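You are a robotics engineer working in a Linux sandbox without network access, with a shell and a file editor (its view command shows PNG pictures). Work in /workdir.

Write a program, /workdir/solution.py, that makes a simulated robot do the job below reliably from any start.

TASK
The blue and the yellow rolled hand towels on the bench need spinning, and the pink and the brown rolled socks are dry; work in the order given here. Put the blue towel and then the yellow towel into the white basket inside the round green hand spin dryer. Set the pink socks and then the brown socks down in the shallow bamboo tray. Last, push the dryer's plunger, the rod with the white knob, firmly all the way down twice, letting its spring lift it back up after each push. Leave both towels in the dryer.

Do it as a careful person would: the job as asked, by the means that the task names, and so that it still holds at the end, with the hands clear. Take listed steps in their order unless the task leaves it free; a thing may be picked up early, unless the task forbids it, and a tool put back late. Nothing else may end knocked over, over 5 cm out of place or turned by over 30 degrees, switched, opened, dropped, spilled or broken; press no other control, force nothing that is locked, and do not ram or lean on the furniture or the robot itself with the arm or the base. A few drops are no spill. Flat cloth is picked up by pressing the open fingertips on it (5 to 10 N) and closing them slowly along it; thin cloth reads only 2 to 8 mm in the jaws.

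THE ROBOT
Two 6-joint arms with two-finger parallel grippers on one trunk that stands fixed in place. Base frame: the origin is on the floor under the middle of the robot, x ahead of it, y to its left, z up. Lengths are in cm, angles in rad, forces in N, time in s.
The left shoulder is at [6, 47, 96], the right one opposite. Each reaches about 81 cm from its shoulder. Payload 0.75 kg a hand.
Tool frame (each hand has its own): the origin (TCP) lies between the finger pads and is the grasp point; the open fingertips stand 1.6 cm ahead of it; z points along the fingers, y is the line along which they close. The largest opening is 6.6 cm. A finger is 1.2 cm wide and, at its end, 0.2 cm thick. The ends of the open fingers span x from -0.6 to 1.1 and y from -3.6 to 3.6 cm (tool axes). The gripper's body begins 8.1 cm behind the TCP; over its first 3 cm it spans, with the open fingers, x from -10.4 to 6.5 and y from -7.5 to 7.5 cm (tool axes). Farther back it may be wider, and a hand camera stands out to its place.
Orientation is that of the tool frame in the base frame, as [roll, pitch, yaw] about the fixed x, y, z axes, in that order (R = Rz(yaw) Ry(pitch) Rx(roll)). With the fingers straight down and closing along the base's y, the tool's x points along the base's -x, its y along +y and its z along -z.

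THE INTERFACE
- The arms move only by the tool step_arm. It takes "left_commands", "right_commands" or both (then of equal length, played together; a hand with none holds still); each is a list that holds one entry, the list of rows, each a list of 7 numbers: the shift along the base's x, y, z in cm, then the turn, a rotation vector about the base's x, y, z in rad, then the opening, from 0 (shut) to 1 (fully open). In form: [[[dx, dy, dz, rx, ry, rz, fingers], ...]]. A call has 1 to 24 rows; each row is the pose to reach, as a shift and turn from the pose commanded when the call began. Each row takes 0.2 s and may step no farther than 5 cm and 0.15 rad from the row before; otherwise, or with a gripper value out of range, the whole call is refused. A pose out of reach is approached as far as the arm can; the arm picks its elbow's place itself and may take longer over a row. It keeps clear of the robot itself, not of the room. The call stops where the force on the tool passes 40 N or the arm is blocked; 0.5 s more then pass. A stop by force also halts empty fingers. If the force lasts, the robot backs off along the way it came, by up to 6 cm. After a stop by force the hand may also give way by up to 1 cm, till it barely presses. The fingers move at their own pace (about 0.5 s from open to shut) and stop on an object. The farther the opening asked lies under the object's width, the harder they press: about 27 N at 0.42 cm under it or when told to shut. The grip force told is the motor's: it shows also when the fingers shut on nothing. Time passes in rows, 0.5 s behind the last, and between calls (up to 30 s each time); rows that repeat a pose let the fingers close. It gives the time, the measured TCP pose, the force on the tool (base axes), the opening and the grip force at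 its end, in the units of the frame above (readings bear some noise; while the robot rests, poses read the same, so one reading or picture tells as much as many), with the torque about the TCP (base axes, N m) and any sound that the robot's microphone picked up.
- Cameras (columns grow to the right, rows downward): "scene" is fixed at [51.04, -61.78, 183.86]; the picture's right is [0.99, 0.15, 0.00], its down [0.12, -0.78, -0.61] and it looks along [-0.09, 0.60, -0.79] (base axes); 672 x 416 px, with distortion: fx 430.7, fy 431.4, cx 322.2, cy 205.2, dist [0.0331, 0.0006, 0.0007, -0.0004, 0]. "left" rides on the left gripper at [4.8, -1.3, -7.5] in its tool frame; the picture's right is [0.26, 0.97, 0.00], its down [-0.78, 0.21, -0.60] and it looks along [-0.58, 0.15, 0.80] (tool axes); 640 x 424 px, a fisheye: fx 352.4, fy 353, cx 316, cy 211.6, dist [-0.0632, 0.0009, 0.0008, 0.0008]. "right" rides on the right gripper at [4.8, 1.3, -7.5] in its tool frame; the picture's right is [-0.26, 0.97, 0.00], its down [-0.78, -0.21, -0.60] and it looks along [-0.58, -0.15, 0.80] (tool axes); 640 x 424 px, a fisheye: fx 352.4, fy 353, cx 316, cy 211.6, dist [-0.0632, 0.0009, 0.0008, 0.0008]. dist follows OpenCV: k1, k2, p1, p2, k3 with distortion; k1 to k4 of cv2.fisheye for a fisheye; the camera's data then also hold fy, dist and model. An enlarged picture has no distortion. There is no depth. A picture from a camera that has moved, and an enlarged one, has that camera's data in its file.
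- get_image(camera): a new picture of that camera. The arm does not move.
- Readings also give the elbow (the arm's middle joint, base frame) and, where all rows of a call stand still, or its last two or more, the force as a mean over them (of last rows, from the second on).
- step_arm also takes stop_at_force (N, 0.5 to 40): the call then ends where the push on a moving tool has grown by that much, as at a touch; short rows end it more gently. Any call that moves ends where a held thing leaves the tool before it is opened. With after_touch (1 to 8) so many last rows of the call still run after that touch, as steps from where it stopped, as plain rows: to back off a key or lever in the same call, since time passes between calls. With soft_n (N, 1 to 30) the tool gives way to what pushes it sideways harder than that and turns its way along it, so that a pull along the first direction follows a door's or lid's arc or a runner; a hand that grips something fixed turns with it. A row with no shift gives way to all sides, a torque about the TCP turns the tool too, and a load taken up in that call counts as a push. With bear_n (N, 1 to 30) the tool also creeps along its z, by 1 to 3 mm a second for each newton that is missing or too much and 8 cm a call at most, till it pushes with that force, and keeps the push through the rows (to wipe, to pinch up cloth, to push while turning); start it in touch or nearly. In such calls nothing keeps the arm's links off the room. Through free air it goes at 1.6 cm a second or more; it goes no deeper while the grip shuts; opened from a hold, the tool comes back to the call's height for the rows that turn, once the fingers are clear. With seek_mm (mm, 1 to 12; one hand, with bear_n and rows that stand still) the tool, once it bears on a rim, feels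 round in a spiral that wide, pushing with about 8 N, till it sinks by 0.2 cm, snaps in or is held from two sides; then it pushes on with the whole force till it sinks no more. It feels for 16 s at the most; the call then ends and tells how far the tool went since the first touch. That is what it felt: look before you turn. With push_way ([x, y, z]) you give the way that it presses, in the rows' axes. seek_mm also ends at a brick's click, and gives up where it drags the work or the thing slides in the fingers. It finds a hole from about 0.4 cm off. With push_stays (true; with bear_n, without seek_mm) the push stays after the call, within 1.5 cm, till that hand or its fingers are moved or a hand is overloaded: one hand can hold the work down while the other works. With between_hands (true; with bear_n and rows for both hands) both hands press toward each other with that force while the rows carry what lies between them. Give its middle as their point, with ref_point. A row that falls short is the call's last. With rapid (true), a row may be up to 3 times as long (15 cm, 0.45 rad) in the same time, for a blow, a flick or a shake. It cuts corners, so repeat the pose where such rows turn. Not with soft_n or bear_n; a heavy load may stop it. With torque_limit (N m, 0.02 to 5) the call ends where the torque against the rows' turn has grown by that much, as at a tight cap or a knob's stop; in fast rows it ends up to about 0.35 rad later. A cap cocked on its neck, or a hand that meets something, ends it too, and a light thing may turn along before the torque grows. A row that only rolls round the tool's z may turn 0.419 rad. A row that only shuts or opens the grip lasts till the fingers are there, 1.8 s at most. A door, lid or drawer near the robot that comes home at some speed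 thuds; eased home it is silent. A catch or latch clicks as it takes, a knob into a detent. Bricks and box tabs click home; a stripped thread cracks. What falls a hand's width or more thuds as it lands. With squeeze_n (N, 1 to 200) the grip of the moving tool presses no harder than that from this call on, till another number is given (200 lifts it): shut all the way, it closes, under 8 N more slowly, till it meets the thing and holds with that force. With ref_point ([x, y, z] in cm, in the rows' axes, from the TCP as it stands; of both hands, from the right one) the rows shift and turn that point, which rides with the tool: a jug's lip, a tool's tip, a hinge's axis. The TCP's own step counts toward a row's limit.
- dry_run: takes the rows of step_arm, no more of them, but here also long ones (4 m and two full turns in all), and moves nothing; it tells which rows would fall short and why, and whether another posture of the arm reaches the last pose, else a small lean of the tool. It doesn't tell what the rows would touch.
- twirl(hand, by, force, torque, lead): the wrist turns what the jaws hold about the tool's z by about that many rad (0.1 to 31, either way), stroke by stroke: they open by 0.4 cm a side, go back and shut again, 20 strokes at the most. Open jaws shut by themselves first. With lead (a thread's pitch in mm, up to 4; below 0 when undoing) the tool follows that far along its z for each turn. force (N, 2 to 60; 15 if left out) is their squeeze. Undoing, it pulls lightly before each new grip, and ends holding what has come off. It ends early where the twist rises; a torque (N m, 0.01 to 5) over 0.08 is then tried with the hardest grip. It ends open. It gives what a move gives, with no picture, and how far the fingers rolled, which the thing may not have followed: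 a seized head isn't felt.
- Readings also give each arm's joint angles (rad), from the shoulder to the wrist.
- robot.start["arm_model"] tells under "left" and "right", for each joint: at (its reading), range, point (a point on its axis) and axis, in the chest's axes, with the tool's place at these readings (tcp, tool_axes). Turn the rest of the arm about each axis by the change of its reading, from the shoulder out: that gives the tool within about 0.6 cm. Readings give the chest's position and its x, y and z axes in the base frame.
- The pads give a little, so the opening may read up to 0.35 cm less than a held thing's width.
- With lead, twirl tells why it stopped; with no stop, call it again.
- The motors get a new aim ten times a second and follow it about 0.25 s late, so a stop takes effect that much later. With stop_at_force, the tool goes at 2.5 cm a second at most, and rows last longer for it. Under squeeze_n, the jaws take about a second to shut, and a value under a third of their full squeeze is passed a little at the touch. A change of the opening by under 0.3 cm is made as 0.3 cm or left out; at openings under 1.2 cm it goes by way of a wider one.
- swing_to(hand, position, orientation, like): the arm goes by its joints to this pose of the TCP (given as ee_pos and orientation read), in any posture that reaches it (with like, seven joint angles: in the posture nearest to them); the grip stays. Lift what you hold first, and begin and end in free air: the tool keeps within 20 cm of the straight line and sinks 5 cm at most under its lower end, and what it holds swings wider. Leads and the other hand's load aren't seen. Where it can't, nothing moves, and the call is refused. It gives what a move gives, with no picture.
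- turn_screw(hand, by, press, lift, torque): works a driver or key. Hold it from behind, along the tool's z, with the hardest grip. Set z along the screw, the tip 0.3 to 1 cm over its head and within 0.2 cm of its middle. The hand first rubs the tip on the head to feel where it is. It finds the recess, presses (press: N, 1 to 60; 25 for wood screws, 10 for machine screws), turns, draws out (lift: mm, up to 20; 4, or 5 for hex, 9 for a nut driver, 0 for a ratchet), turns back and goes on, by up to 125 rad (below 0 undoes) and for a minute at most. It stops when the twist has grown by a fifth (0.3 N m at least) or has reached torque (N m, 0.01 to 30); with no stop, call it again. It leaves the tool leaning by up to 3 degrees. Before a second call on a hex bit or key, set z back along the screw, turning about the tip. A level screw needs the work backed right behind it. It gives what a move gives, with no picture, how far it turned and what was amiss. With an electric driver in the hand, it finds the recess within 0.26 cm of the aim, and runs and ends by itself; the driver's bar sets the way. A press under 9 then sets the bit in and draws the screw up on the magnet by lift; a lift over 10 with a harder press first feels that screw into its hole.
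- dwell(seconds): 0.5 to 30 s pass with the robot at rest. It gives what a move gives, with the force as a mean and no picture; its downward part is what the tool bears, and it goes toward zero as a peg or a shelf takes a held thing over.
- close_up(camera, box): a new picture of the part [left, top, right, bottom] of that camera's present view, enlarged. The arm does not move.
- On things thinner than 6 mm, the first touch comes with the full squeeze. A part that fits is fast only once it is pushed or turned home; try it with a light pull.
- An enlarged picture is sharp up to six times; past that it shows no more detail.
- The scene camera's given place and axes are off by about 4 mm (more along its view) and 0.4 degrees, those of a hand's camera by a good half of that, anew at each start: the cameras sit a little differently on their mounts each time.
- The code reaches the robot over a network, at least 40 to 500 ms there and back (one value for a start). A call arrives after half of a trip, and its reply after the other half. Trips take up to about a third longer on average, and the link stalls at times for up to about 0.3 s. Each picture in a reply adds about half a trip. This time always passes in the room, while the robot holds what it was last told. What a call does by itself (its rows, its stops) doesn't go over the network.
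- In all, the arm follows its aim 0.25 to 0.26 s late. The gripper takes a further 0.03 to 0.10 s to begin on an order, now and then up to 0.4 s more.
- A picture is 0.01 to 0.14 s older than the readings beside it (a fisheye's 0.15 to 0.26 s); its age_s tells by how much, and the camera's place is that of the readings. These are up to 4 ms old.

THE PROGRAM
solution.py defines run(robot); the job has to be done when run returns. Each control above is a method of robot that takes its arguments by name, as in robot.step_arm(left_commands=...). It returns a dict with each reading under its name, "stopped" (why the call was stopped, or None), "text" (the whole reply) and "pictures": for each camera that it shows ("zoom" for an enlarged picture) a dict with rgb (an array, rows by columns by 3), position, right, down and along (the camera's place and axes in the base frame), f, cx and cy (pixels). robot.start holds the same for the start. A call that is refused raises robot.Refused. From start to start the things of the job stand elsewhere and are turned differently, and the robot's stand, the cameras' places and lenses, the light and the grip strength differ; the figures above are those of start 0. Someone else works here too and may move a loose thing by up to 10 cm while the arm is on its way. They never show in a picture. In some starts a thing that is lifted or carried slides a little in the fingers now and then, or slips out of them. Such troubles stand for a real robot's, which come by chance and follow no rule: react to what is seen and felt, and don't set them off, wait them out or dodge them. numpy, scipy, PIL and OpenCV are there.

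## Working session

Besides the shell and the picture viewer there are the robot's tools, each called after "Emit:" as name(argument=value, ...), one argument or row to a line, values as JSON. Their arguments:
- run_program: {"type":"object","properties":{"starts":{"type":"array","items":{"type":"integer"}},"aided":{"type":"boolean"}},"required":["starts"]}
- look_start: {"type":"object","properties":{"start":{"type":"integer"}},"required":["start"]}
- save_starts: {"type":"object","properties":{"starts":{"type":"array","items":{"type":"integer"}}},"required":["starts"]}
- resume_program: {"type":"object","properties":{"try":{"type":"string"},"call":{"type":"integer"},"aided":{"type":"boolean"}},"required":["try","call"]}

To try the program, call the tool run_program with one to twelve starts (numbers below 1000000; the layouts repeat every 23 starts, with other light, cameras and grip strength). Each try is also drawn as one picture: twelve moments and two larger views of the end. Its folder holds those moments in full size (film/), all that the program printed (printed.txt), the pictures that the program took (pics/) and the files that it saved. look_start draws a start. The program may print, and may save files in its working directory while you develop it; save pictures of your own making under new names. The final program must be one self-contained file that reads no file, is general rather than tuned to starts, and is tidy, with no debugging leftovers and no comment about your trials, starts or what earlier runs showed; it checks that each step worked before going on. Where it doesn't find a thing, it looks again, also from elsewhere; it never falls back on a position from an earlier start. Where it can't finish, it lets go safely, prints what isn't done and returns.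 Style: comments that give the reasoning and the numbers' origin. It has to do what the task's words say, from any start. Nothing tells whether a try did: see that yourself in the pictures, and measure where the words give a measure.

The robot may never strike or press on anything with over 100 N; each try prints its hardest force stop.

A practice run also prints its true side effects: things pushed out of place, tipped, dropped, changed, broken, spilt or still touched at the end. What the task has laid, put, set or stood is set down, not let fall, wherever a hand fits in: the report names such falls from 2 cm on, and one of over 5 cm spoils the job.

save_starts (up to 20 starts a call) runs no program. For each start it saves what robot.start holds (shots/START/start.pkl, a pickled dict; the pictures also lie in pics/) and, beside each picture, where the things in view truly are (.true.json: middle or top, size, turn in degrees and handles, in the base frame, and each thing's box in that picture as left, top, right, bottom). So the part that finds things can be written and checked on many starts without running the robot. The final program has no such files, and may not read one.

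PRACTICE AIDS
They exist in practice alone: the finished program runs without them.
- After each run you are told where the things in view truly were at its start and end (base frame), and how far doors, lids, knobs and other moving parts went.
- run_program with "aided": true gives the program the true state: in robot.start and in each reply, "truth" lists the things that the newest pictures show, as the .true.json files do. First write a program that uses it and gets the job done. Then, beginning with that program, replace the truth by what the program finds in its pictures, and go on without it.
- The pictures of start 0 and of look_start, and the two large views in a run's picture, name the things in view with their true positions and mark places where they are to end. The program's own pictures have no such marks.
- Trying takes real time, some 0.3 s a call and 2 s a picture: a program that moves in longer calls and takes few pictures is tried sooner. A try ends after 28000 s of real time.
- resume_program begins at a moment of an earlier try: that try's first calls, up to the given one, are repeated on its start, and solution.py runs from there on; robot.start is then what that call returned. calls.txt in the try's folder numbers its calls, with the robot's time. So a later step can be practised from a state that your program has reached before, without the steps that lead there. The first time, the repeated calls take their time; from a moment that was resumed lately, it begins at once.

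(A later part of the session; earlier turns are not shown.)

```bash
cd /workdir; ls; ls dev dev/src runs; cat dev/src/00_head.py
```

```text
dev
pics
runs
shots
solution.py
start0
dev:
a.png
col.py
col2.py
lib0.py
load.py
m.py
m0.png
m1.png
m2.png
m3.png
mont.py
o1.txt
o2.txt
ov1.py
p2.py
p3.py
show.py
src
t
t1.py
t2.py
t3.py
t4.py
t5.py
t6.py
t7.py

dev/src:
00_head.py
10_picture.py
20_find.py
30_model.py

runs:
003_start19
004_start4
005_start19
"""Load a hand spin dryer with two towels, put two sock rolls in a tray, and pump the dryer twice.

Lengths are in cm, forces in N, and angles in rad unless a name or comment says degrees.
"""
import itertools

import cv2
import numpy as np
from scipy.optimize import least_squares
from scipy.spatial.transform import Rotation

UP = np.array([0.0, 0.0, 1.0])

# The things of the job, as measured in enlarged pictures.
BENCH_Z = 85.0
TUB_RADIUS, TUB_FOOT_RADIUS, TUB_TOP = 13.0, 12.5, 105.0
BASKET_RADIUS, BASKET_TOP = 11.0, 103.0
BASKET_FLOOR_RADIUS, BASKET_FLOOR = 10.0, 90.2
PLUNGER_OFFSET, PLUNGER_TRAVEL = 16.5, 7.0      # from the tub's axis; from rest to its stop
KNOB_RADIUS, KNOB_THICKNESS, KNOB_TOP = 3.0, 2.0, 107.5
HOUSING_HALF, HOUSING_TOP = 3.5, 97.5           # the green block that carries the plunger
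TRAY_HALF, TRAY_FLOOR, TRAY_TOP = np.array([10.0, 7.5]), 85.4, 86.8
ROLL_SIZE = {"blue": (2.1, 6.25), "yellow": (2.1, 6.25),     # radius, half length
             "pink": (2.75, 4.25), "brown": (2.75, 4.25)}


def unit(v):
    return v / np.linalg.norm(v, axis=-1, keepdims=True)


def heading(angle):
    """The level unit vector at this angle from the base's x."""
    angle = np.asarray(angle, float)
    return np.stack([np.cos(angle), np.sin(angle), np.zeros_like(angle)], -1)


def bearing(v):
    return np.arctan2(v[..., 1], v[..., 0])


def turn(rotation_vector):
    return Rotation.from_rotvec(rotation_vector).as_matrix()


def turn_between(start, end):
    """The rotation vector, in base axes, that takes one orientation to another."""
    return Rotation.from_matrix(end @ np.swapaxes(start, -1, -2)).as_rotvec()


def about(axis, angle):
    """Rotation matrices about the x (0), y (1) or z (2) axis, for an array of angles."""
    angle = np.asarray(angle, float)
    i, j = (axis + 1) % 3, (axis + 2) % 3
    m = np.zeros(angle.shape + (3, 3))
    m[..., axis, axis] = 1
    m[..., i, i] = m[..., j, j] = np.cos(angle)
    m[..., j, i] = np.sin(angle)
    m[..., i, j] = -np.sin(angle)
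    return m


class Cylinder:
    """A roll, the tub or the knob; `foot` is the radius at the end that the axis points away from."""

    def __init__(self, centre, axis, radius, half, foot=None):
        self.centre, self.axis = np.array(centre, float), unit(np.array(axis, float))
        self.radius, self.half = radius, half
        self.foot = radius if foot is None else foot

    def moved(self, centre, axis=None):
        return Cylinder(centre, self.axis if axis is None else axis, self.radius, self.half, self.foot)

    def ray_gap(self, origin, rays):
        """How far each ray passes outside (+) or inside (-) the outline.

        A convex body is the meet of its tangent planes, so this is the largest distance
        to a tangent plane among those that run parallel to the ray.
        """
        cos = rays @ self.axis
        along = self.axis - cos[:, None] * rays
        sin = np.maximum(np.linalg.norm(along, axis=1), 1e-6)
        along /= sin[:, None]
        offset = origin - self.centre
        u, v = along @ offset, np.abs(np.cross(rays, along) @ offset)
        phi = np.linspace(0, np.pi, 37)
        axial = sin[:, None] * np.cos(phi)
        radial = np.sqrt(1 - np.minimum(axial ** 2, 1))
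        support = np.maximum(self.half * axial + self.radius * radial,
                             -self.half * axial + self.foot * radial)
        return (u[:, None] * np.cos(phi) + v[:, None] * np.sin(phi) - support).max(1)

    def distance(self, points):
        """Signed distance of points from the surface."""
        offset = points - self.centre
        along = offset @ self.axis
        across = np.sqrt(np.maximum((offset ** 2).sum(-1) - along ** 2, 0))
        return corner_distance(across - self.radius, np.abs(along) - self.half)


def corner_distance(a, b):
    """Signed distance from a body, given the distances from two of its faces that meet squarely."""
    return np.hypot(np.maximum(a, 0), np.maximum(b, 0)) + np.minimum(np.maximum(a, b), 0)


def lying_roll(colour, xy, angle, floor=BENCH_Z):
    radius, half = ROLL_SIZE[colour]
    return Cylinder([xy[0], xy[1], floor + radius], heading(angle), radius, half)


def standing_tub(xy):
    return Cylinder([xy[0], xy[1], (TUB_TOP + BENCH_Z) / 2], UP, TUB_RADIUS,
                    (TUB_TOP - BENCH_Z) / 2, TUB_FOOT_RADIUS)


def raised_knob(xy):
    return Cylinder([xy[0], xy[1], KNOB_TOP - KNOB_THICKNESS / 2], UP, KNOB_RADIUS, KNOB_THICKNESS / 2 - 0.2)
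```

```bash
cd /workdir; cat dev/src/10_picture.py; cat dev/src/20_find.py
```

```text
# ---------------------------------------------------------------- pictures

class Picture:
    """A camera picture with its geometry and its pixels sorted by colour."""

    def __init__(self, data):
        self.rgb = np.asarray(data["rgb"])
        self.size = np.array(self.rgb.shape[1::-1])
        self.origin = np.array(data["position"], float)
        self.axes = np.array([data["right"], data["down"], data["along"]], float).T
        self.focal = np.array([data["f"], data.get("fy", data["f"])])
        self.middle = np.array([data["cx"], data["cy"]])
        self.fisheye = data.get("model") == "fisheye"
        self.dist = np.array(data.get("dist", np.zeros(4)), float)
        self.masks = colour_masks(self.rgb)

    def _distort(self, r):
        k = self.dist if self.fisheye else self.dist[:2]
        return r * (1 + sum(c * r ** (2 * n + 2) for n, c in enumerate(k)))

    def project(self, points):
        local = (np.asarray(points, float) - self.origin) @ self.axes
        off_axis = np.maximum(np.hypot(local[..., 0], local[..., 1]), 1e-9)
        r = np.minimum(np.arctan2(off_axis, local[..., 2]), 1.5)
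        r = self._distort(r if self.fisheye else np.minimum(np.tan(r), 2.0))
        return self.middle + self.focal * local[..., :2] * (r / off_axis)[..., None]

    def rays(self, pixels):
        flat = (np.asarray(pixels, float) - self.middle) / self.focal
        seen = np.maximum(np.linalg.norm(flat, axis=-1, keepdims=True), 1e-9)
        r = seen
        for _ in range(8):
            r = r * seen / self._distort(r)
        angle = r if self.fisheye else np.arctan(r)
        return np.concatenate([flat / seen * np.sin(angle), np.cos(angle)], -1) @ self.axes.T

    def on_level(self, pixels, z):
        rays = self.rays(pixels)
        return self.origin + rays * (z - self.origin[2]) / np.minimum(rays[..., 2:], -1e-3)

    def sample(self, image, points, outside=0):
        """The image's values where these points show."""
        pixels = np.round(self.project(points)).astype(int)
        inside = ((pixels >= 0) & (pixels < self.size)).all(-1)
        pixels = np.clip(pixels, 0, self.size - 1)
        return np.where(inside, image[pixels[..., 1], pixels[..., 0]], outside)

    def hide_fingers(self, position, axes, width):
        """The glossy fingers mirror the colours near them, so they are blanked by their known shape."""
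        corners = np.array([[x, y, z] for x0, x1, thick, z in ((-0.2, 0.9, 0.2, 1.6), (-1.7, 2.0, 1.3, -2.2),
                                                               (-2.7, 3.0, 2.2, -5.0), (-2.7, 2.8, 2.2, -6.6))
                            for x in (x0, x1) for y in (width / 2, width / 2 + thick)])
        covered = np.zeros(self.rgb.shape[:2], np.uint8)
        for sign in (1, -1):
            pixels = self.project(position + (corners * [1, sign, 1]) @ axes.T)
            cv2.fillConvexPoly(covered, cv2.convexHull(np.round(pixels).astype(np.int32)), 1)
        covered = cv2.dilate(covered, np.ones((17, 17), np.uint8)) > 0
        self.masks = {name: mask | covered if name == "black" else mask & ~covered
                      for name, mask in self.masks.items()}

    def shift(self, pivot, offset, twist):
        """Turn the camera about a point and then move it."""
        self.origin = pivot + offset + turn(twist) @ (self.origin - pivot)
        self.axes = turn(twist) @ self.axes

    def blobs(self, colour, least=25):
        """The patches of a colour, largest first, each as a mask and its middle pixel."""
        count, labels, stats, middles = cv2.connectedComponentsWithStats(self.masks[colour].astype(np.uint8))
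        order = sorted(range(1, count), key=lambda n: -stats[n, cv2.CC_STAT_AREA])
        return [(labels == n, middles[n]) for n in order[:25] if stats[n, cv2.CC_STAT_AREA] >= least]

    def outline(self, mask, hiders, inside, count=100):
        """Rays through the mask's edges that face away from the point `inside`,
        except where the picture's frame or a hider makes that edge."""
        contours, _ = cv2.findContours(mask.astype(np.uint8), cv2.RETR_EXTERNAL, cv2.CHAIN_APPROX_NONE)
        if not contours:
            return np.zeros((0, 3))
        edge = np.concatenate(contours)[:, 0]
        hidden = np.any([self.masks[name] for name in hiders], axis=0).astype(np.uint8)
        hidden[[0, -1]] = hidden[:, [0, -1]] = 1
        hidden = cv2.dilate(hidden, np.ones((9, 9), np.uint8))
        beyond = np.round(edge + 4 * unit(edge - self.project(inside) + 1e-6)).astype(int).clip(0, self.size - 1)
        edge = edge[(hidden[edge[:, 1], edge[:, 0]] == 0) & ~mask[beyond[:, 1], beyond[:, 0]]]
        return self.rays(edge[::len(edge) // count + 1])


def colour_masks(rgb):
    """Sort the pixels by hue, after using the bench's wood to take out the camera's colour cast."""
    image = cv2.GaussianBlur(rgb.astype(np.float32) / 255, (0, 0), 1.0)
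    hue, sat, value = cv2.split(cv2.cvtColor(image, cv2.COLOR_RGB2HSV))
    wood = (hue > 24) & (hue < 44) & (sat > 0.25) & (sat < 0.55) & (value > 0.35) & (value < 0.97)
    level = 0.6
    if wood.mean() > 0.02:
        tone = np.median(image[wood], axis=0)
        level = tone[0]
        image = image * (np.float32([1.0, 0.829, 0.62]) * level / tone)     # hue 33 deg, saturation 0.38
        hue, sat, value = cv2.split(cv2.cvtColor(image, cv2.COLOR_RGB2HSV))
    hue = (hue + 60) % 360 - 60                 # degrees; keeps pink in one piece
    chroma, value = sat * value / level, value / level
    # In shade, wood and brown wool both grow more saturated and turn by some degrees toward yellow.
    warm = hue - 15 * (sat - 0.4)
    coloured = chroma > 0.08
    masks = {
        "green": coloured & (hue > 68) & (hue < 135) & (sat > 0.42),
        "blue": coloured & (hue > 190) & (hue < 235) & (sat > 0.33),
        "pink": coloured & (hue > -45) & (hue < 5) & (sat > 0.2) & (value > 0.3),
        "yellow": coloured & (warm > 41.5) & (hue < 62) & (sat > 0.36) & (value > 0.3 + np.maximum(0.6 - sat, 0) * 1.5),
        "brown": coloured & (warm > 8) & (warm < 26) & (sat > 0.25) & (chroma > 0.11) & (value < 1.0),
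        "wood": (warm > 27) & (warm < 41) & (sat > 0.2) & (value > 0.4),
        "white": (sat < 0.2) & (value > 0.7),
        "black": (value < 0.4) & (chroma < 0.1),
    }
    # Opening removes the thin fringes where two other colours blend.
    kernel = cv2.getStructuringElement(cv2.MORPH_ELLIPSE, (5, 5))
    return {name: cv2.morphologyEx(m.astype(np.uint8), cv2.MORPH_OPEN, kernel) > 0 for name, m in masks.items()}


# ---------------------------------------------------------------- finding things

# The part of the bench that the arms can reach: least and greatest x and y.
WORK_AREA = np.array([[18.0, -65.0], [80.0, 60.0]])


def in_work_area(point):
    return bool(((point[:2] > WORK_AREA[0]) & (point[:2] < WORK_AREA[1])).all())


def soften(residuals, scale):
    """Cauchy's loss in the form of a residual: what lies far beyond `scale` hardly pulls any more."""
    return scale * np.sign(residuals) * np.sqrt(np.log1p((residuals / scale) ** 2))


def robust_fit(residuals, guess, scales):
    """Least squares that trusts far-off points less from one scale to the next; gives the values and the cost."""
    for scale in scales:
        result = least_squares(residuals, guess, args=(scale,), max_nfev=25)
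        guess = result.x
    return guess, result.cost


def hiders_of(colour):
    """What may stand in front of a thing and cut its outline short."""
    return ["black"] if colour == "green" else [c for c in ("black", "green", *ROLL_SIZE) if c != colour]


def outline_shares(picture, body, mask):
    """Of the body's outline: the share that shows the mask, and the share that shows bare bench.
    Third, the share of the mask that spills over the outline."""
    toward = unit(body.centre - picture.origin)
    first = unit(np.cross(toward, [0.1, 0.7, 0.7]))
    grid = np.linspace(-1.3, 1.3, 40) * np.hypot(body.radius, body.half)
    points = (body.centre + grid[:, None, None] * first + grid[:, None] * np.cross(toward, first)).reshape(-1, 3)
    points = points[body.ray_gap(picture.origin, unit(points - picture.origin)) < -0.25]
    pixels = np.argwhere(mask)[:, ::-1]
    spill = body.ray_gap(picture.origin, picture.rays(pixels[::len(pixels) // 300 + 1])) > 0.5
    if not len(points):
        return 0.0, 1.0, 1.0
    return picture.sample(mask, points).mean(), picture.sample(picture.masks["wood"], points).mean(), spill.mean()


def tub_outline(picture, tub, within):
    rays = picture.outline(picture.masks["green"], hiders_of("green"), tub.centre + UP * tub.half / 2, 500)
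    return rays[np.abs(tub.ray_gap(picture.origin, rays)) < within]


def find_tub(picture):
    """The upright cylinder whose outline best fits a green patch, and the share of that outline that is met."""
    best, best_share = None, 0.25
    for mask, middle in picture.blobs("green", 500)[:4]:
        for height in (TUB_TOP, (TUB_TOP + BENCH_Z) / 2):
            tub = standing_tub(picture.on_level(middle, height))
            for within, scales in ((12, (4, 1.5)), (3, (1, 0.3))):
                rays = tub_outline(picture, tub, within)
                if len(rays) < 30 or not in_work_area(tub.centre):
                    break
                tub = standing_tub(robust_fit(lambda p, s: soften(standing_tub(p).ray_gap(picture.origin, rays), s),
                                              tub.centre[:2], scales)[0])
            else:
                # The share is counted in sectors around the line of sight.
                met = picture.project(picture.origin + tub_outline(picture, tub, 0.5)) - picture.project(tub.centre)
                share = len(np.unique(np.floor(bearing(met) / np.pi * 18))) / 36
                seen, bare, _ = outline_shares(picture, tub, picture.masks["green"])
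                if share > best_share and seen > 0.15 and bare < 0.1:
                    best, best_share = tub, share
    return best, best_share


def knob_agreement(picture, tops):
    """For each place of the knob's top, 0 to 1: is there an even white disc with an edge all round?"""
    image = cv2.GaussianBlur(picture.rgb.astype(np.float32), (0, 0), 1.0)
    spokes = heading(np.arange(32) * np.pi / 16)
    # Seen aslant, the far half of the outline is the knob's upper edge and the near half its lower one.
    sight = unit(tops - picture.origin)
    rim = KNOB_RADIUS * spokes + 0.7 * np.clip(4 * sight @ spokes.T, -1, 1)[..., None] * UP
    middles = tops[:, None] - UP * KNOB_THICKNESS / 2

    def colours(scale):
        return np.stack([picture.sample(image[..., c], middles + scale * rim) for c in range(3)], -1)

    white = picture.sample(picture.masks["white"], middles + 0.75 * rim)
    shown = picture.sample(~picture.masks["black"], middles + 1.2 * rim)
    edge = np.minimum(np.abs(colours(0.85) - colours(1.15)).max(-1) / 30, 1)
    uneven = np.median(np.abs(colours(0.3) - colours(0.55)).max(-1), axis=1)
    return (white * shown * edge).sum(1) / np.maximum(shown.sum(1), 20) / (1 + (uneven / 12) ** 2)


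def peak(places, scores, band=0.1):
    """The middle of the plateau at the top of the scores."""
    return np.average(places, axis=0, weights=np.maximum(scores - scores.max() + band, 0))


def plunger_agreement(picture, tub, angles):
    """For each bearing from the tub's axis: how well knob and housing are seen there."""
    feet = np.append(tub.centre[:2], 0) + PLUNGER_OFFSET * heading(angles)
    block = np.array([[a, b, z] for a in (-3, 0, 3) for b in (-3, 0, 3) for z in (86, 90, 94, HOUSING_TOP - 1)])
    points = (feet[:, None] + block @ np.swapaxes(about(2, angles), 1, 2)).reshape(-1, 3)
    votes = picture.sample(picture.masks["green"].astype(float) - picture.masks["wood"], points)
    votes[tub.ray_gap(picture.origin, unit(points - picture.origin)) < 0.5] = 0
    return knob_agreement(picture, feet + UP * KNOB_TOP) + votes.reshape(len(angles), -1).mean(1)


def floor_under(picture, pixel, tub):
    """The floor that a roll at this pixel lies on: the basket's if it shows through the tub's mouth."""
    at_rim = picture.on_level(pixel, TUB_TOP)
    inside = picture.origin[2] > TUB_TOP and np.linalg.norm((at_rim - tub.centre)[:2]) < TUB_RADIUS
    return BASKET_FLOOR if inside else BENCH_Z


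class Sighting:
    """A roll in one picture: where it lies, the rays through its outline, and the share of it in view."""

    def __init__(self, roll, rays, share):
        self.roll, self.rays, self.share = roll, rays, share


def find_roll(picture, colour, tub, expected=None):
    """The lying roll whose outline best fits a patch of this colour, or None."""
    best, best_score = None, 0.08
    for mask, middle in picture.blobs(colour, 60):
        floor = floor_under(picture, middle, tub)
        guess = picture.on_level(middle, floor + ROLL_SIZE[colour][0])
        # A roll shows 55 square cm at most; the rest allows for a nearer end and for the lens.
        area = mask.sum() * np.linalg.norm(guess - picture.origin) ** 2 / picture.focal.prod()
        if not in_work_area(guess) or not 5 < area < 110:
            continue
        rays = picture.outline(mask, hiders_of(colour), guess)
        if len(rays) < 15:
            continue
        starts = [(guess[0], guess[1], angle) for angle in np.arange(4) * np.pi / 4]
        if expected is not None:
            starts.insert(0, (*expected.centre[:2], bearing(expected.axis)))
        for start in starts:
            # The faint pull toward the start only settles what hidden ends leave open.
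            p, cost = robust_fit(lambda p, s: np.append(
                soften(lying_roll(colour, p, p[2], floor).ray_gap(picture.origin, rays), s), 0.03 * (p - start)[:2]),
                start, (1.0, 0.2))
            roll = lying_roll(colour, p, p[2], floor)
            seen, bare, spill = outline_shares(picture, roll, mask)
            score = seen - 1.5 * bare - 2 * spill - 3 * cost / len(rays)
            if score > best_score + 0.02:
                best, best_score = Sighting(roll, rays, seen), score
    return best


def outline_residuals(body, origin, rays, scale):
    """An outline's misfit in standard deviations: a colour edge is good to about 1.5 pixels,
    and its points err alike, so together they count as twelve."""
    sigma = 0.04 + 0.004 * np.linalg.norm(body.centre - origin)
    return soften(body.ray_gap(origin, rays) / sigma, scale) * np.sqrt(12 / max(len(rays), 40))


def register(picture, pivot, tub, rolls, sightings, doubt):
    """How a hand's camera has to be moved and turned about `pivot` for its picture to fit the known things.

    `doubt` holds the six standard deviations of that. The sighted rolls are fitted along with it
    and returned; one that is far from its known place counts as moved and stops serving as a mark.
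    """
    names = list(sightings)
    tub_rays = tub_outline(picture, tub, 1.0 + 40 * doubt[3:].max())

    def placed(p):
        return {name: sightings[name].roll.moved(sightings[name].roll.centre + [x, y, 0],
                                                 about(2, angle) @ sightings[name].roll.axis)
                for name, (x, y, angle) in zip(names, p[6:].reshape(-1, 3))}

    def residuals(p, scale):
        rotation = turn(p[3:6])
        origin = pivot + p[:3] + rotation @ (picture.origin - pivot)
        parts = [p[:6] / doubt, 0.02 * p[6:]]
        if len(tub_rays) > 20:
            parts.append(outline_residuals(tub, origin, tub_rays @ rotation.T, scale))
        for name, roll in placed(p).items():
            parts.append(outline_residuals(roll, origin, sightings[name].rays @ rotation.T, scale))
            if name in rolls:
                parts.append(soften((roll.centre - rolls[name].centre)[:2] / 0.5, scale))
                parts.append(soften(np.cross(roll.axis, rolls[name].axis)[2:] / 0.05, scale))
        return np.concatenate(parts)

    p, _ = robust_fit(residuals, np.zeros(6 + 3 * len(names)), (10, 3, 1))
    return p[:3], p[3:6], placed(p)


def fit_held_roll(picture, colour, expected, pinch):
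    """A roll in the air, from its outline away from the fingers' `pinch`, which deforms it; None if unseen."""
    rays = picture.outline(picture.masks[colour], hiders_of(colour), expected.centre, 300)
    sight = pinch - picture.origin
    rays = rays[(np.linalg.norm(np.cross(rays, sight), axis=1) > expected.radius + 1.2)
                & (np.abs(expected.ray_gap(picture.origin, rays)) < 4)]
    if len(rays) < 30:
        return None

    def placed(p):
        return expected.moved(expected.centre + p[:3], turn(p[3:]) @ expected.axis)

    p, _ = robust_fit(lambda p, s: np.concatenate([outline_residuals(placed(p), picture.origin, rays, s),
                                                   p[:3] / 1.2, p[3:] / 0.2]), np.zeros(6), (10, 3, 1))
    return placed(p) if np.median(np.abs(placed(p).ray_gap(picture.origin, rays))) < 0.35 else None


def find_tray(picture, middle, span, step=0.25):
    """The tray's x, y and angle within a square of the bench, and the strength of its edges.

    The tray has the bench's colour, so it is found by its four walls: the picture is laid flat
    at the height of their top and of their foot, and a rectangle is slid over the edges in both.
    """
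    grey = np.log(cv2.GaussianBlur(picture.rgb.astype(np.float32).mean(2), (0, 0), 0.7) + 10)
    other = np.any([m for name, m in picture.masks.items() if name != "wood"], axis=0)
    other = cv2.dilate(other.astype(np.uint8), np.ones((5, 5), np.uint8))
    line = np.arange(-span, span + step / 2, step)
    grid = np.stack(np.meshgrid(line, line), -1)

    def flat(image, z, border):
        points = np.concatenate([middle[:2] + grid, np.full(grid.shape[:2] + (1,), z)], -1)
        pixels = picture.project(points).astype(np.float32)
        return cv2.remap(image, pixels, None, cv2.INTER_LINEAR, borderValue=border)

    levels = [(flat(grey, z, 0), flat(other, z, 1)) for z in (TRAY_TOP, BENCH_Z + 0.2)]
    wood = flat(picture.masks["wood"].astype(np.float32), BENCH_Z, 0)
    centre = (len(line) - 1) / 2
    half = np.round((TRAY_HALF - 0.3) / step).astype(int)

    def best_at(angle):
        warp = cv2.getRotationMatrix2D((centre, centre), np.degrees(angle), 1)

        def turned(image, border=0):
            return cv2.warpAffine(image, warp, image.shape, borderValue=border)

        walls = []
        for across in (0, 1):
            strength = 0
            for image, blank in levels:
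                slope = cv2.Sobel(turned(image), cv2.CV_32F, 1 - across, across) / (8 * step)
                slope[cv2.dilate(turned(blank, 1), np.ones((3, 3), np.uint8)) > 0] = 0
                length = (3, 2 * half[1] - 7) if across == 0 else (2 * half[0] - 7, 3)
                strength = strength + np.sqrt(cv2.blur(np.minimum(np.abs(slope), 0.5), length).clip(0))
            walls += [np.roll(strength, sign * half[across], 1 - across) for sign in (1, -1)]
        score = np.prod(walls, axis=0) ** 0.25
        score[cv2.blur(turned(wood), tuple(2 * half)) < 0.3] = 0
        score[:half[1]] = score[-half[1]:] = score[:, :half[0]] = score[:, -half[0]:] = 0
        row, column = np.unravel_index(score.argmax(), score.shape)
        xy = middle[:2] + about(2, angle)[:2, :2] @ [line[column], line[row]]
        return score.max(), xy[0], xy[1], angle

    angle = max(best_at(a) for a in np.radians(np.arange(0, 180, 4.0)))[3]
    strength, *pose = max(best_at(angle + a) for a in np.radians(np.arange(-3, 3.1, 1.0)))
    return np.array(pose), strength
```

```bash
cd /workdir; cat dev/src/30_model.py; cat dev/load.py; cat dev/lib0.py
```

```text
# ---------------------------------------------------------------- the arms' geometry

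SIDES = ("left", "right")
OPENING = 6.6
# Link lengths and joint ranges as robot.start["arm_model"] gives them. The upper arm is cranked
# by CRANK, so the elbow is straight at that angle; it is kept 0.22 rad short of straight.
SHOULDER = {"left": np.array([6.0, 47.0, 96.0]), "right": np.array([6.0, -47.0, 96.0])}
UPPER_ARM, FOREARM, WRIST_TO_TCP, CRANK = 30.59, 30.0, 19.97, 0.196
JOINT_LOW = np.array([-2.0, -1.2, CRANK + 0.22, -2.6, 0.25, -2.95])     # joint 5: clear of the wrist's singularity
JOINT_HIGH = np.array([2.0, 1.17, 2.6, 2.6, 2.12, 2.95])


def forward(side, joints):
    """The TCP, the tool's axes, the wrist and the elbow, for an array of joint angles."""
    q = np.moveaxis(np.asarray(joints, float), -1, 0)
    waist = about(2, q[0])
    elbow = SHOULDER[side] + UPPER_ARM * (waist @ about(1, q[1] + CRANK))[..., 2]
    forearm = waist @ about(1, q[1] + q[2]) @ about(2, q[3])
    wrist = elbow + FOREARM * forearm[..., 2]
    axes = forearm @ about(1, q[4]) @ about(2, q[5])
    return wrist + WRIST_TO_TCP * axes[..., 2], axes, wrist, elbow


def inverse(side, position, axes):
    """Joint angles with the elbow up, and by how much (cm, or tenths of a rad) the pose is beyond the arm."""
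    wrist = position - WRIST_TO_TCP * axes[..., 2] - SHOULDER[side]
    span = np.linalg.norm(wrist, axis=-1)
    bend = np.arccos(np.clip((span ** 2 - UPPER_ARM ** 2 - FOREARM ** 2) / (2 * UPPER_ARM * FOREARM), -1, 1))
    waist = bearing(wrist)
    shoulder = (np.arccos(wrist[..., 2] / span) - CRANK
                - np.arctan2(FOREARM * np.sin(bend), UPPER_ARM + FOREARM * np.cos(bend)))
    rest = np.swapaxes(about(2, waist) @ about(1, shoulder + bend + CRANK), -1, -2) @ axes
    joints = np.stack([waist, shoulder, bend + CRANK, np.arctan2(rest[..., 1, 2], rest[..., 0, 2]),
                       np.arccos(np.clip(rest[..., 2, 2], -1, 1)),
                       np.arctan2(rest[..., 2, 1], -rest[..., 2, 0])], -1)
    beyond = np.abs(joints - np.clip(joints, JOINT_LOW, JOINT_HIGH)).sum(-1)
    return joints, 10 * beyond + np.maximum(span - UPPER_ARM - FOREARM, 0)


def finger_spheres(width):
    """Spheres (x, y, z, radius in the tool frame) that cover both fingers, measured from their outline."""
    one = np.array([[0.25, 0.1, 1.15, 0.5], [0.2, 0.3, 0.0, 0.8], [0.1, 0.5, -1.4, 1.1],
                    [-0.8, 0.8, -3.2, 1.1], [0.8, 0.8, -3.2, 1.1], [-1.6, 1.0, -5.3, 1.3], [1.6, 1.0, -5.3, 1.3]])
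    one[:, 1] += width / 2
    return np.concatenate([one, one * [1, -1, 1, 1]])


def palm_spheres(side):
    """The same for the rail, the motors, the camera block (at -x) and the fisheye (at +x)."""
    rail = [[0, y, -8.2, 2.0] for y in (-6.0, -3.5, 3.5, 6.0)]
    return np.array(rail + [[0, 0, -9.8, 3.4], [0, 0, -12.5, 3.6], [0, 0, -15.5, 4.0],
                            [-4.8, 0, -12.0, 1.8], [-8.6, -0.9, -11.6, 2.5], [-8.6, 0.9, -11.6, 2.5],
                            [5.3, 1.4 if side == "right" else -1.4, -8.2, 1.4]])


class Body:
    """One arm as spheres: fingers, palm, links, and the roll that it holds (given in the tool frame)."""

    FOREARM_RADII = np.array([3.6, 3.5, 3.6, 4.0, 3.8, 3.2, 3.0, 3.0, 3.4, 4.0])    # from the wrist back

    def __init__(self, side, width, load=None):
        self.side = side
        hand = [finger_spheres(width), palm_spheres(side)]
        if load is not None:
            reach = load.half - load.radius / 2
            hand.insert(0, np.array([[*(load.centre + t * load.axis), load.radius]
                                     for t in np.linspace(-reach, reach, 5)]))
        hand = np.concatenate(hand)
        self.local = hand[:, :3]
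        self.radii = np.concatenate([hand[:, 3], self.FOREARM_RADII, [3.5, 3.5]])
        first = 0 if load is None else 5
        self.load, self.fingers, self.rest = slice(0, first), slice(first, first + 14), slice(first + 14, None)

    def centres(self, joints):
        tcp, axes, wrist, elbow = forward(self.side, joints)
        wrist, elbow = wrist[..., None, :], elbow[..., None, :]
        return np.concatenate([
            tcp[..., None, :] + self.local @ np.swapaxes(axes, -1, -2),
            wrist + (elbow - wrist) * np.linspace(0, 1, len(self.FOREARM_RADII))[:, None],
            elbow + (SHOULDER[self.side] - elbow) * np.array([[0.2], [0.4]])], -2).astype(np.float32)


class Obstacles:
    """What an arm has to keep clear of, as distances from its spheres."""

    def __init__(self, tub, plunger_bearing, tray, rolls, other_arm=None):
        self.tub, self.tray, self.rolls, self.other_arm = tub[:2], tray, rolls, other_arm
        self.outward = heading(plunger_bearing)[:2]
        # The appliances stand behind the things of the job, so nothing reaches far past these.
        self.back = max([tub[0] + TUB_RADIUS, tray[0] + TRAY_HALF[1]] + [r.centre[0] for r in rolls]) + 12

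    def gaps(self, points, radii, plunger=True):
        """Each sphere's distance from the rigid things, from the light ones, and from the floor under it."""
        x, y, z = points[..., 0] - self.tub[0], points[..., 1] - self.tub[1], points[..., 2]
        r = np.hypot(x, y)
        taper = (BASKET_RADIUS - BASKET_FLOOR_RADIUS) / (BASKET_TOP - BASKET_FLOOR)
        inner = BASKET_FLOOR_RADIUS + taper * (np.minimum(z, BASKET_TOP) - BASKET_FLOOR) - 0.2
        rigid = np.minimum(corner_distance(np.maximum(inner - r, r - TUB_RADIUS), z - BASKET_TOP),
                           corner_distance(np.abs(r - TUB_RADIUS + 0.3) - 0.3, z - TUB_TOP))
        along, across = x * self.outward[0] + y * self.outward[1], y * self.outward[0] - x * self.outward[1]
        from_rod = np.hypot(along - PLUNGER_OFFSET, across)
        rigid = np.minimum(rigid, corner_distance(from_rod - 1.3 * HOUSING_HALF, z - HOUSING_TOP))
        if plunger:
            rigid = np.minimum(rigid, corner_distance(from_rod - KNOB_RADIUS, z - KNOB_TOP))
        # The drain spout stands 4.4 cm out of the tub's foot, opposite the plunger.
        spout = corner_distance(np.hypot(along + 15, across) - 2.3, z - BENCH_Z - 4)
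        rigid = np.minimum(rigid, self.back - points[..., 0])
        if self.other_arm is not None:
            for centre, radius in zip(*self.other_arm):
                rigid = np.minimum(rigid, np.linalg.norm(points - centre, axis=-1) - radius)
        in_tray = np.abs((points[..., :2] - self.tray[:2]) @ about(2, self.tray[2])[:2, :2]) - TRAY_HALF
        from_edge = corner_distance(in_tray[..., 0], in_tray[..., 1])
        light = np.minimum(spout, corner_distance(np.abs(from_edge + 0.3) - 0.3, z - TRAY_TOP))
        for roll in self.rolls:
            light = np.minimum(light, roll.distance(points))
        floor = np.where(r < TUB_RADIUS, BASKET_FLOOR, np.where(from_edge < 0, TRAY_FLOOR, BENCH_Z))
        return rigid - radii, light - radii, z - floor - radii

import glob,pickle,json,numpy as np,cv2
src=''.join(open(f).read() for f in sorted(glob.glob('/workdir/dev/src/*.py')))
exec(compile(src,'src','exec'))
np.set_printoptions(precision=2,suppress=True,linewidth=200)
COL=dict(green=(0,255,0),blue=(255,80,0),pink=(255,0,255),yellow=(0,255,255),brown=(0,0,255),white=(255,255,255),black=(0,0,0),wood=(120,150,170))
def maskimg(p):
    o=np.full(p.rgb.shape,70,np.uint8)
    for k in ['wood','white','black','green','blue','pink','yellow','brown']: o[p.masks[k]]=COL[k]
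    return o
def mont(ims,cols,w=None):
    if w: ims=[cv2.resize(i,(w,int(w*.64)),interpolation=cv2.INTER_AREA) for i in ims]
    ims=list(ims)
    while len(ims)%cols: ims.append(np.zeros_like(ims[0]))
    return np.vstack([np.hstack(ims[i:i+cols]) for i in range(0,len(ims),cols)])
def start(i): return pickle.load(open(f'/workdir/shots/{i}/start.pkl','rb'))
_T=None
def truth(i):
    T=[]
    for j in (i%23,i%23+23):
        for c in ('scene','left','right'):
            try: t=json.load(open(f'/workdir/shots/{j}/pics/000_{c}.true.json'))['things']
            except: continue
            if sum(x['name'].startswith('rolled') for x in t)==4 and not T: T=t
    tw=[t for t in T if t['name']=='rolled hand towel']; so=[t for t in T if t['name']=='rolled sock pair']
    o={k:lying_roll(k,t['centre'],np.radians(t['yaw']+90)) for k,t in zip(['blue','yellow','pink','brown'],tw+so)}
    d=[t for t in T if t['name']=='hand spin dryer'][0]; k=np.array([t for t in T if t['name']=='spinner plunger'][0]['centre'])
    o['tub']=standing_tub(np.array(d['centre'])-1.3*heading(np.radians(d['yaw']))); o['knob']=raised_knob(k)
    o['tray']=np.array([t for t in T if t['name']=='bamboo tray'][0]['top'])
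    return o
import numpy as np, pickle, time, cv2
from scipy.spatial.transform import Rotation as Rot
UP=np.array([0,0,1.])
L1=np.hypot(5.955,30); B1=np.arctan2(5.955,30); L2=30.; L3=19.97
def Rz(a):
    a=np.asarray(a,float);c,s,o=np.cos(a),np.sin(a),np.zeros_like(a)
    return np.stack([np.stack([c,-s,o],-1),np.stack([s,c,o],-1),np.stack([o,o,o+1],-1)],-2)
def Ry(a):
    a=np.asarray(a,float);c,s,o=np.cos(a),np.sin(a),np.zeros_like(a)
    return np.stack([np.stack([c,o,s],-1),np.stack([o,o+1,o],-1),np.stack([-s,o,c],-1)],-2)
SH={'left':np.array([6,47,96.]),'right':np.array([6,-47,96.])}
def fk(side,q):
    q=np.asarray(q,float);A=Rz(q[...,0])
    e=SH[side]+L1*(A@Ry(q[...,1]+B1))[...,2]
    F=A@Ry(q[...,1]+q[...,2])@Rz(q[...,3]); w=e+L2*F[...,2]
    R=F@Ry(q[...,4])@Rz(q[...,5]); return w+L3*R[...,2],R
def ik(side,p,R):
    w=p-L3*R[...,2]-SH[side]; q0=np.arctan2(w[...,1],w[...,0]); d=np.linalg.norm(w,axis=-1)
    bend=np.arccos(np.clip((d*d-L1*L1-L2*L2)/(2*L1*L2),-1,1))
    q1=np.arccos(w[...,2]/d)-np.arctan2(L2*np.sin(bend),L1+L2*np.cos(bend))-B1; q2=bend+B1
    M=np.swapaxes(Rz(q0)@Ry(q1+q2),-1,-2)@R
    return np.stack([q0,q1,q2,np.arctan2(M[...,1,2],M[...,0,2]),np.arccos(np.clip(M[...,2,2],-1,1)),np.arctan2(M[...,2,1],-M[...,2,0])],-1)
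class Arm:
    def __init__(s,robot,side):
        s.robot,s.side=robot,side; s.read(robot.start); s.cp,s.cR=s.p.copy(),s.R.copy(); s.open=1.
    def read(s,r):
        k=s.side; s.r=r; s.p=np.array(r[k+'_ee_pos']); s.R=Rot.from_euler('xyz',r[k+'_orientation']).as_matrix()
        s.F=np.array(r[k+'_wrist_force']); s.w=r[k+'_width']; s.g=r[k+'_grasp_force']
        j=np.delete(r[k+'_joint angles'],2); s.q=j*(np.array([-1,1,1,-1,1,-1]) if k=='left' else 1)
    def send(s,P,Rs,**kw):
        for i in range(0,len(P),24):
            rows=[[*map(float,p-s.cp),*map(float,Rot.from_matrix(R@s.cR.T).as_rotvec()),float(s.open)] for p,R in zip(P[i:i+24],Rs[i:i+24])]
            r=s.robot.step_arm(**{s.side+'_commands':[rows]},**kw); s.read(r)
            s.cp,s.cR=np.array(P[i:i+24][-1]),np.array(Rs[i:i+24][-1])
            if r['stopped']:
                print('STOP',r['stopped']); s.cp,s.cR=s.p.copy(),s.R.copy(); return False
        return True
    def joint(s,p,R,step=4.,**kw):
        a,b=ik(s.side,s.cp,s.cR),ik(s.side,np.array(p,float),R); n=1
        while True:
            P,Rs=fk(s.side,a+(b-a)*np.linspace(0,1,n+1)[:,None])
            if np.linalg.norm(np.diff(P,axis=0),axis=1).max()<step and Rot.from_matrix(Rs[1:]@np.swapaxes(Rs[:-1],1,2)).magnitude().max()<.14: break
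            n+=1
        return s.send(P[1:],Rs[1:],**kw)
    def shift(s,d,step=2.,**kw):
        d=np.array(d,float); n=max(1,int(np.ceil(np.linalg.norm(d)/step)))
        return s.send([s.cp+d*(i+1)/n for i in range(n)],[s.cR]*n,**kw)
    def grip(s,o,n=1,**kw):
        s.open=o; return s.send([s.cp]*n,[s.cR]*n,**kw)
    def show(s,t=''):
        print(t,'t',s.r['t'],'p',s.p,'p-cmd',np.round(s.p-s.cp,2),'dR',np.round(np.degrees(Rot.from_matrix(s.R@s.cR.T).as_rotvec()),1),'F',s.F,'w',s.w,s.g)
def orient(side,p,tilt,spin):
    d=np.array(p)-SH[side]; return Rz(np.arctan2(d[1],d[0]))@Ry(np.pi-np.radians(tilt))@Rz(np.radians(spin))
def things(r,name): return [t for t in r['truth'] if t['name']==name and 'centre' in t]
def axis(t): a=np.radians(t['yaw']+90); return np.array([np.cos(a),np.sin(a),0])
```

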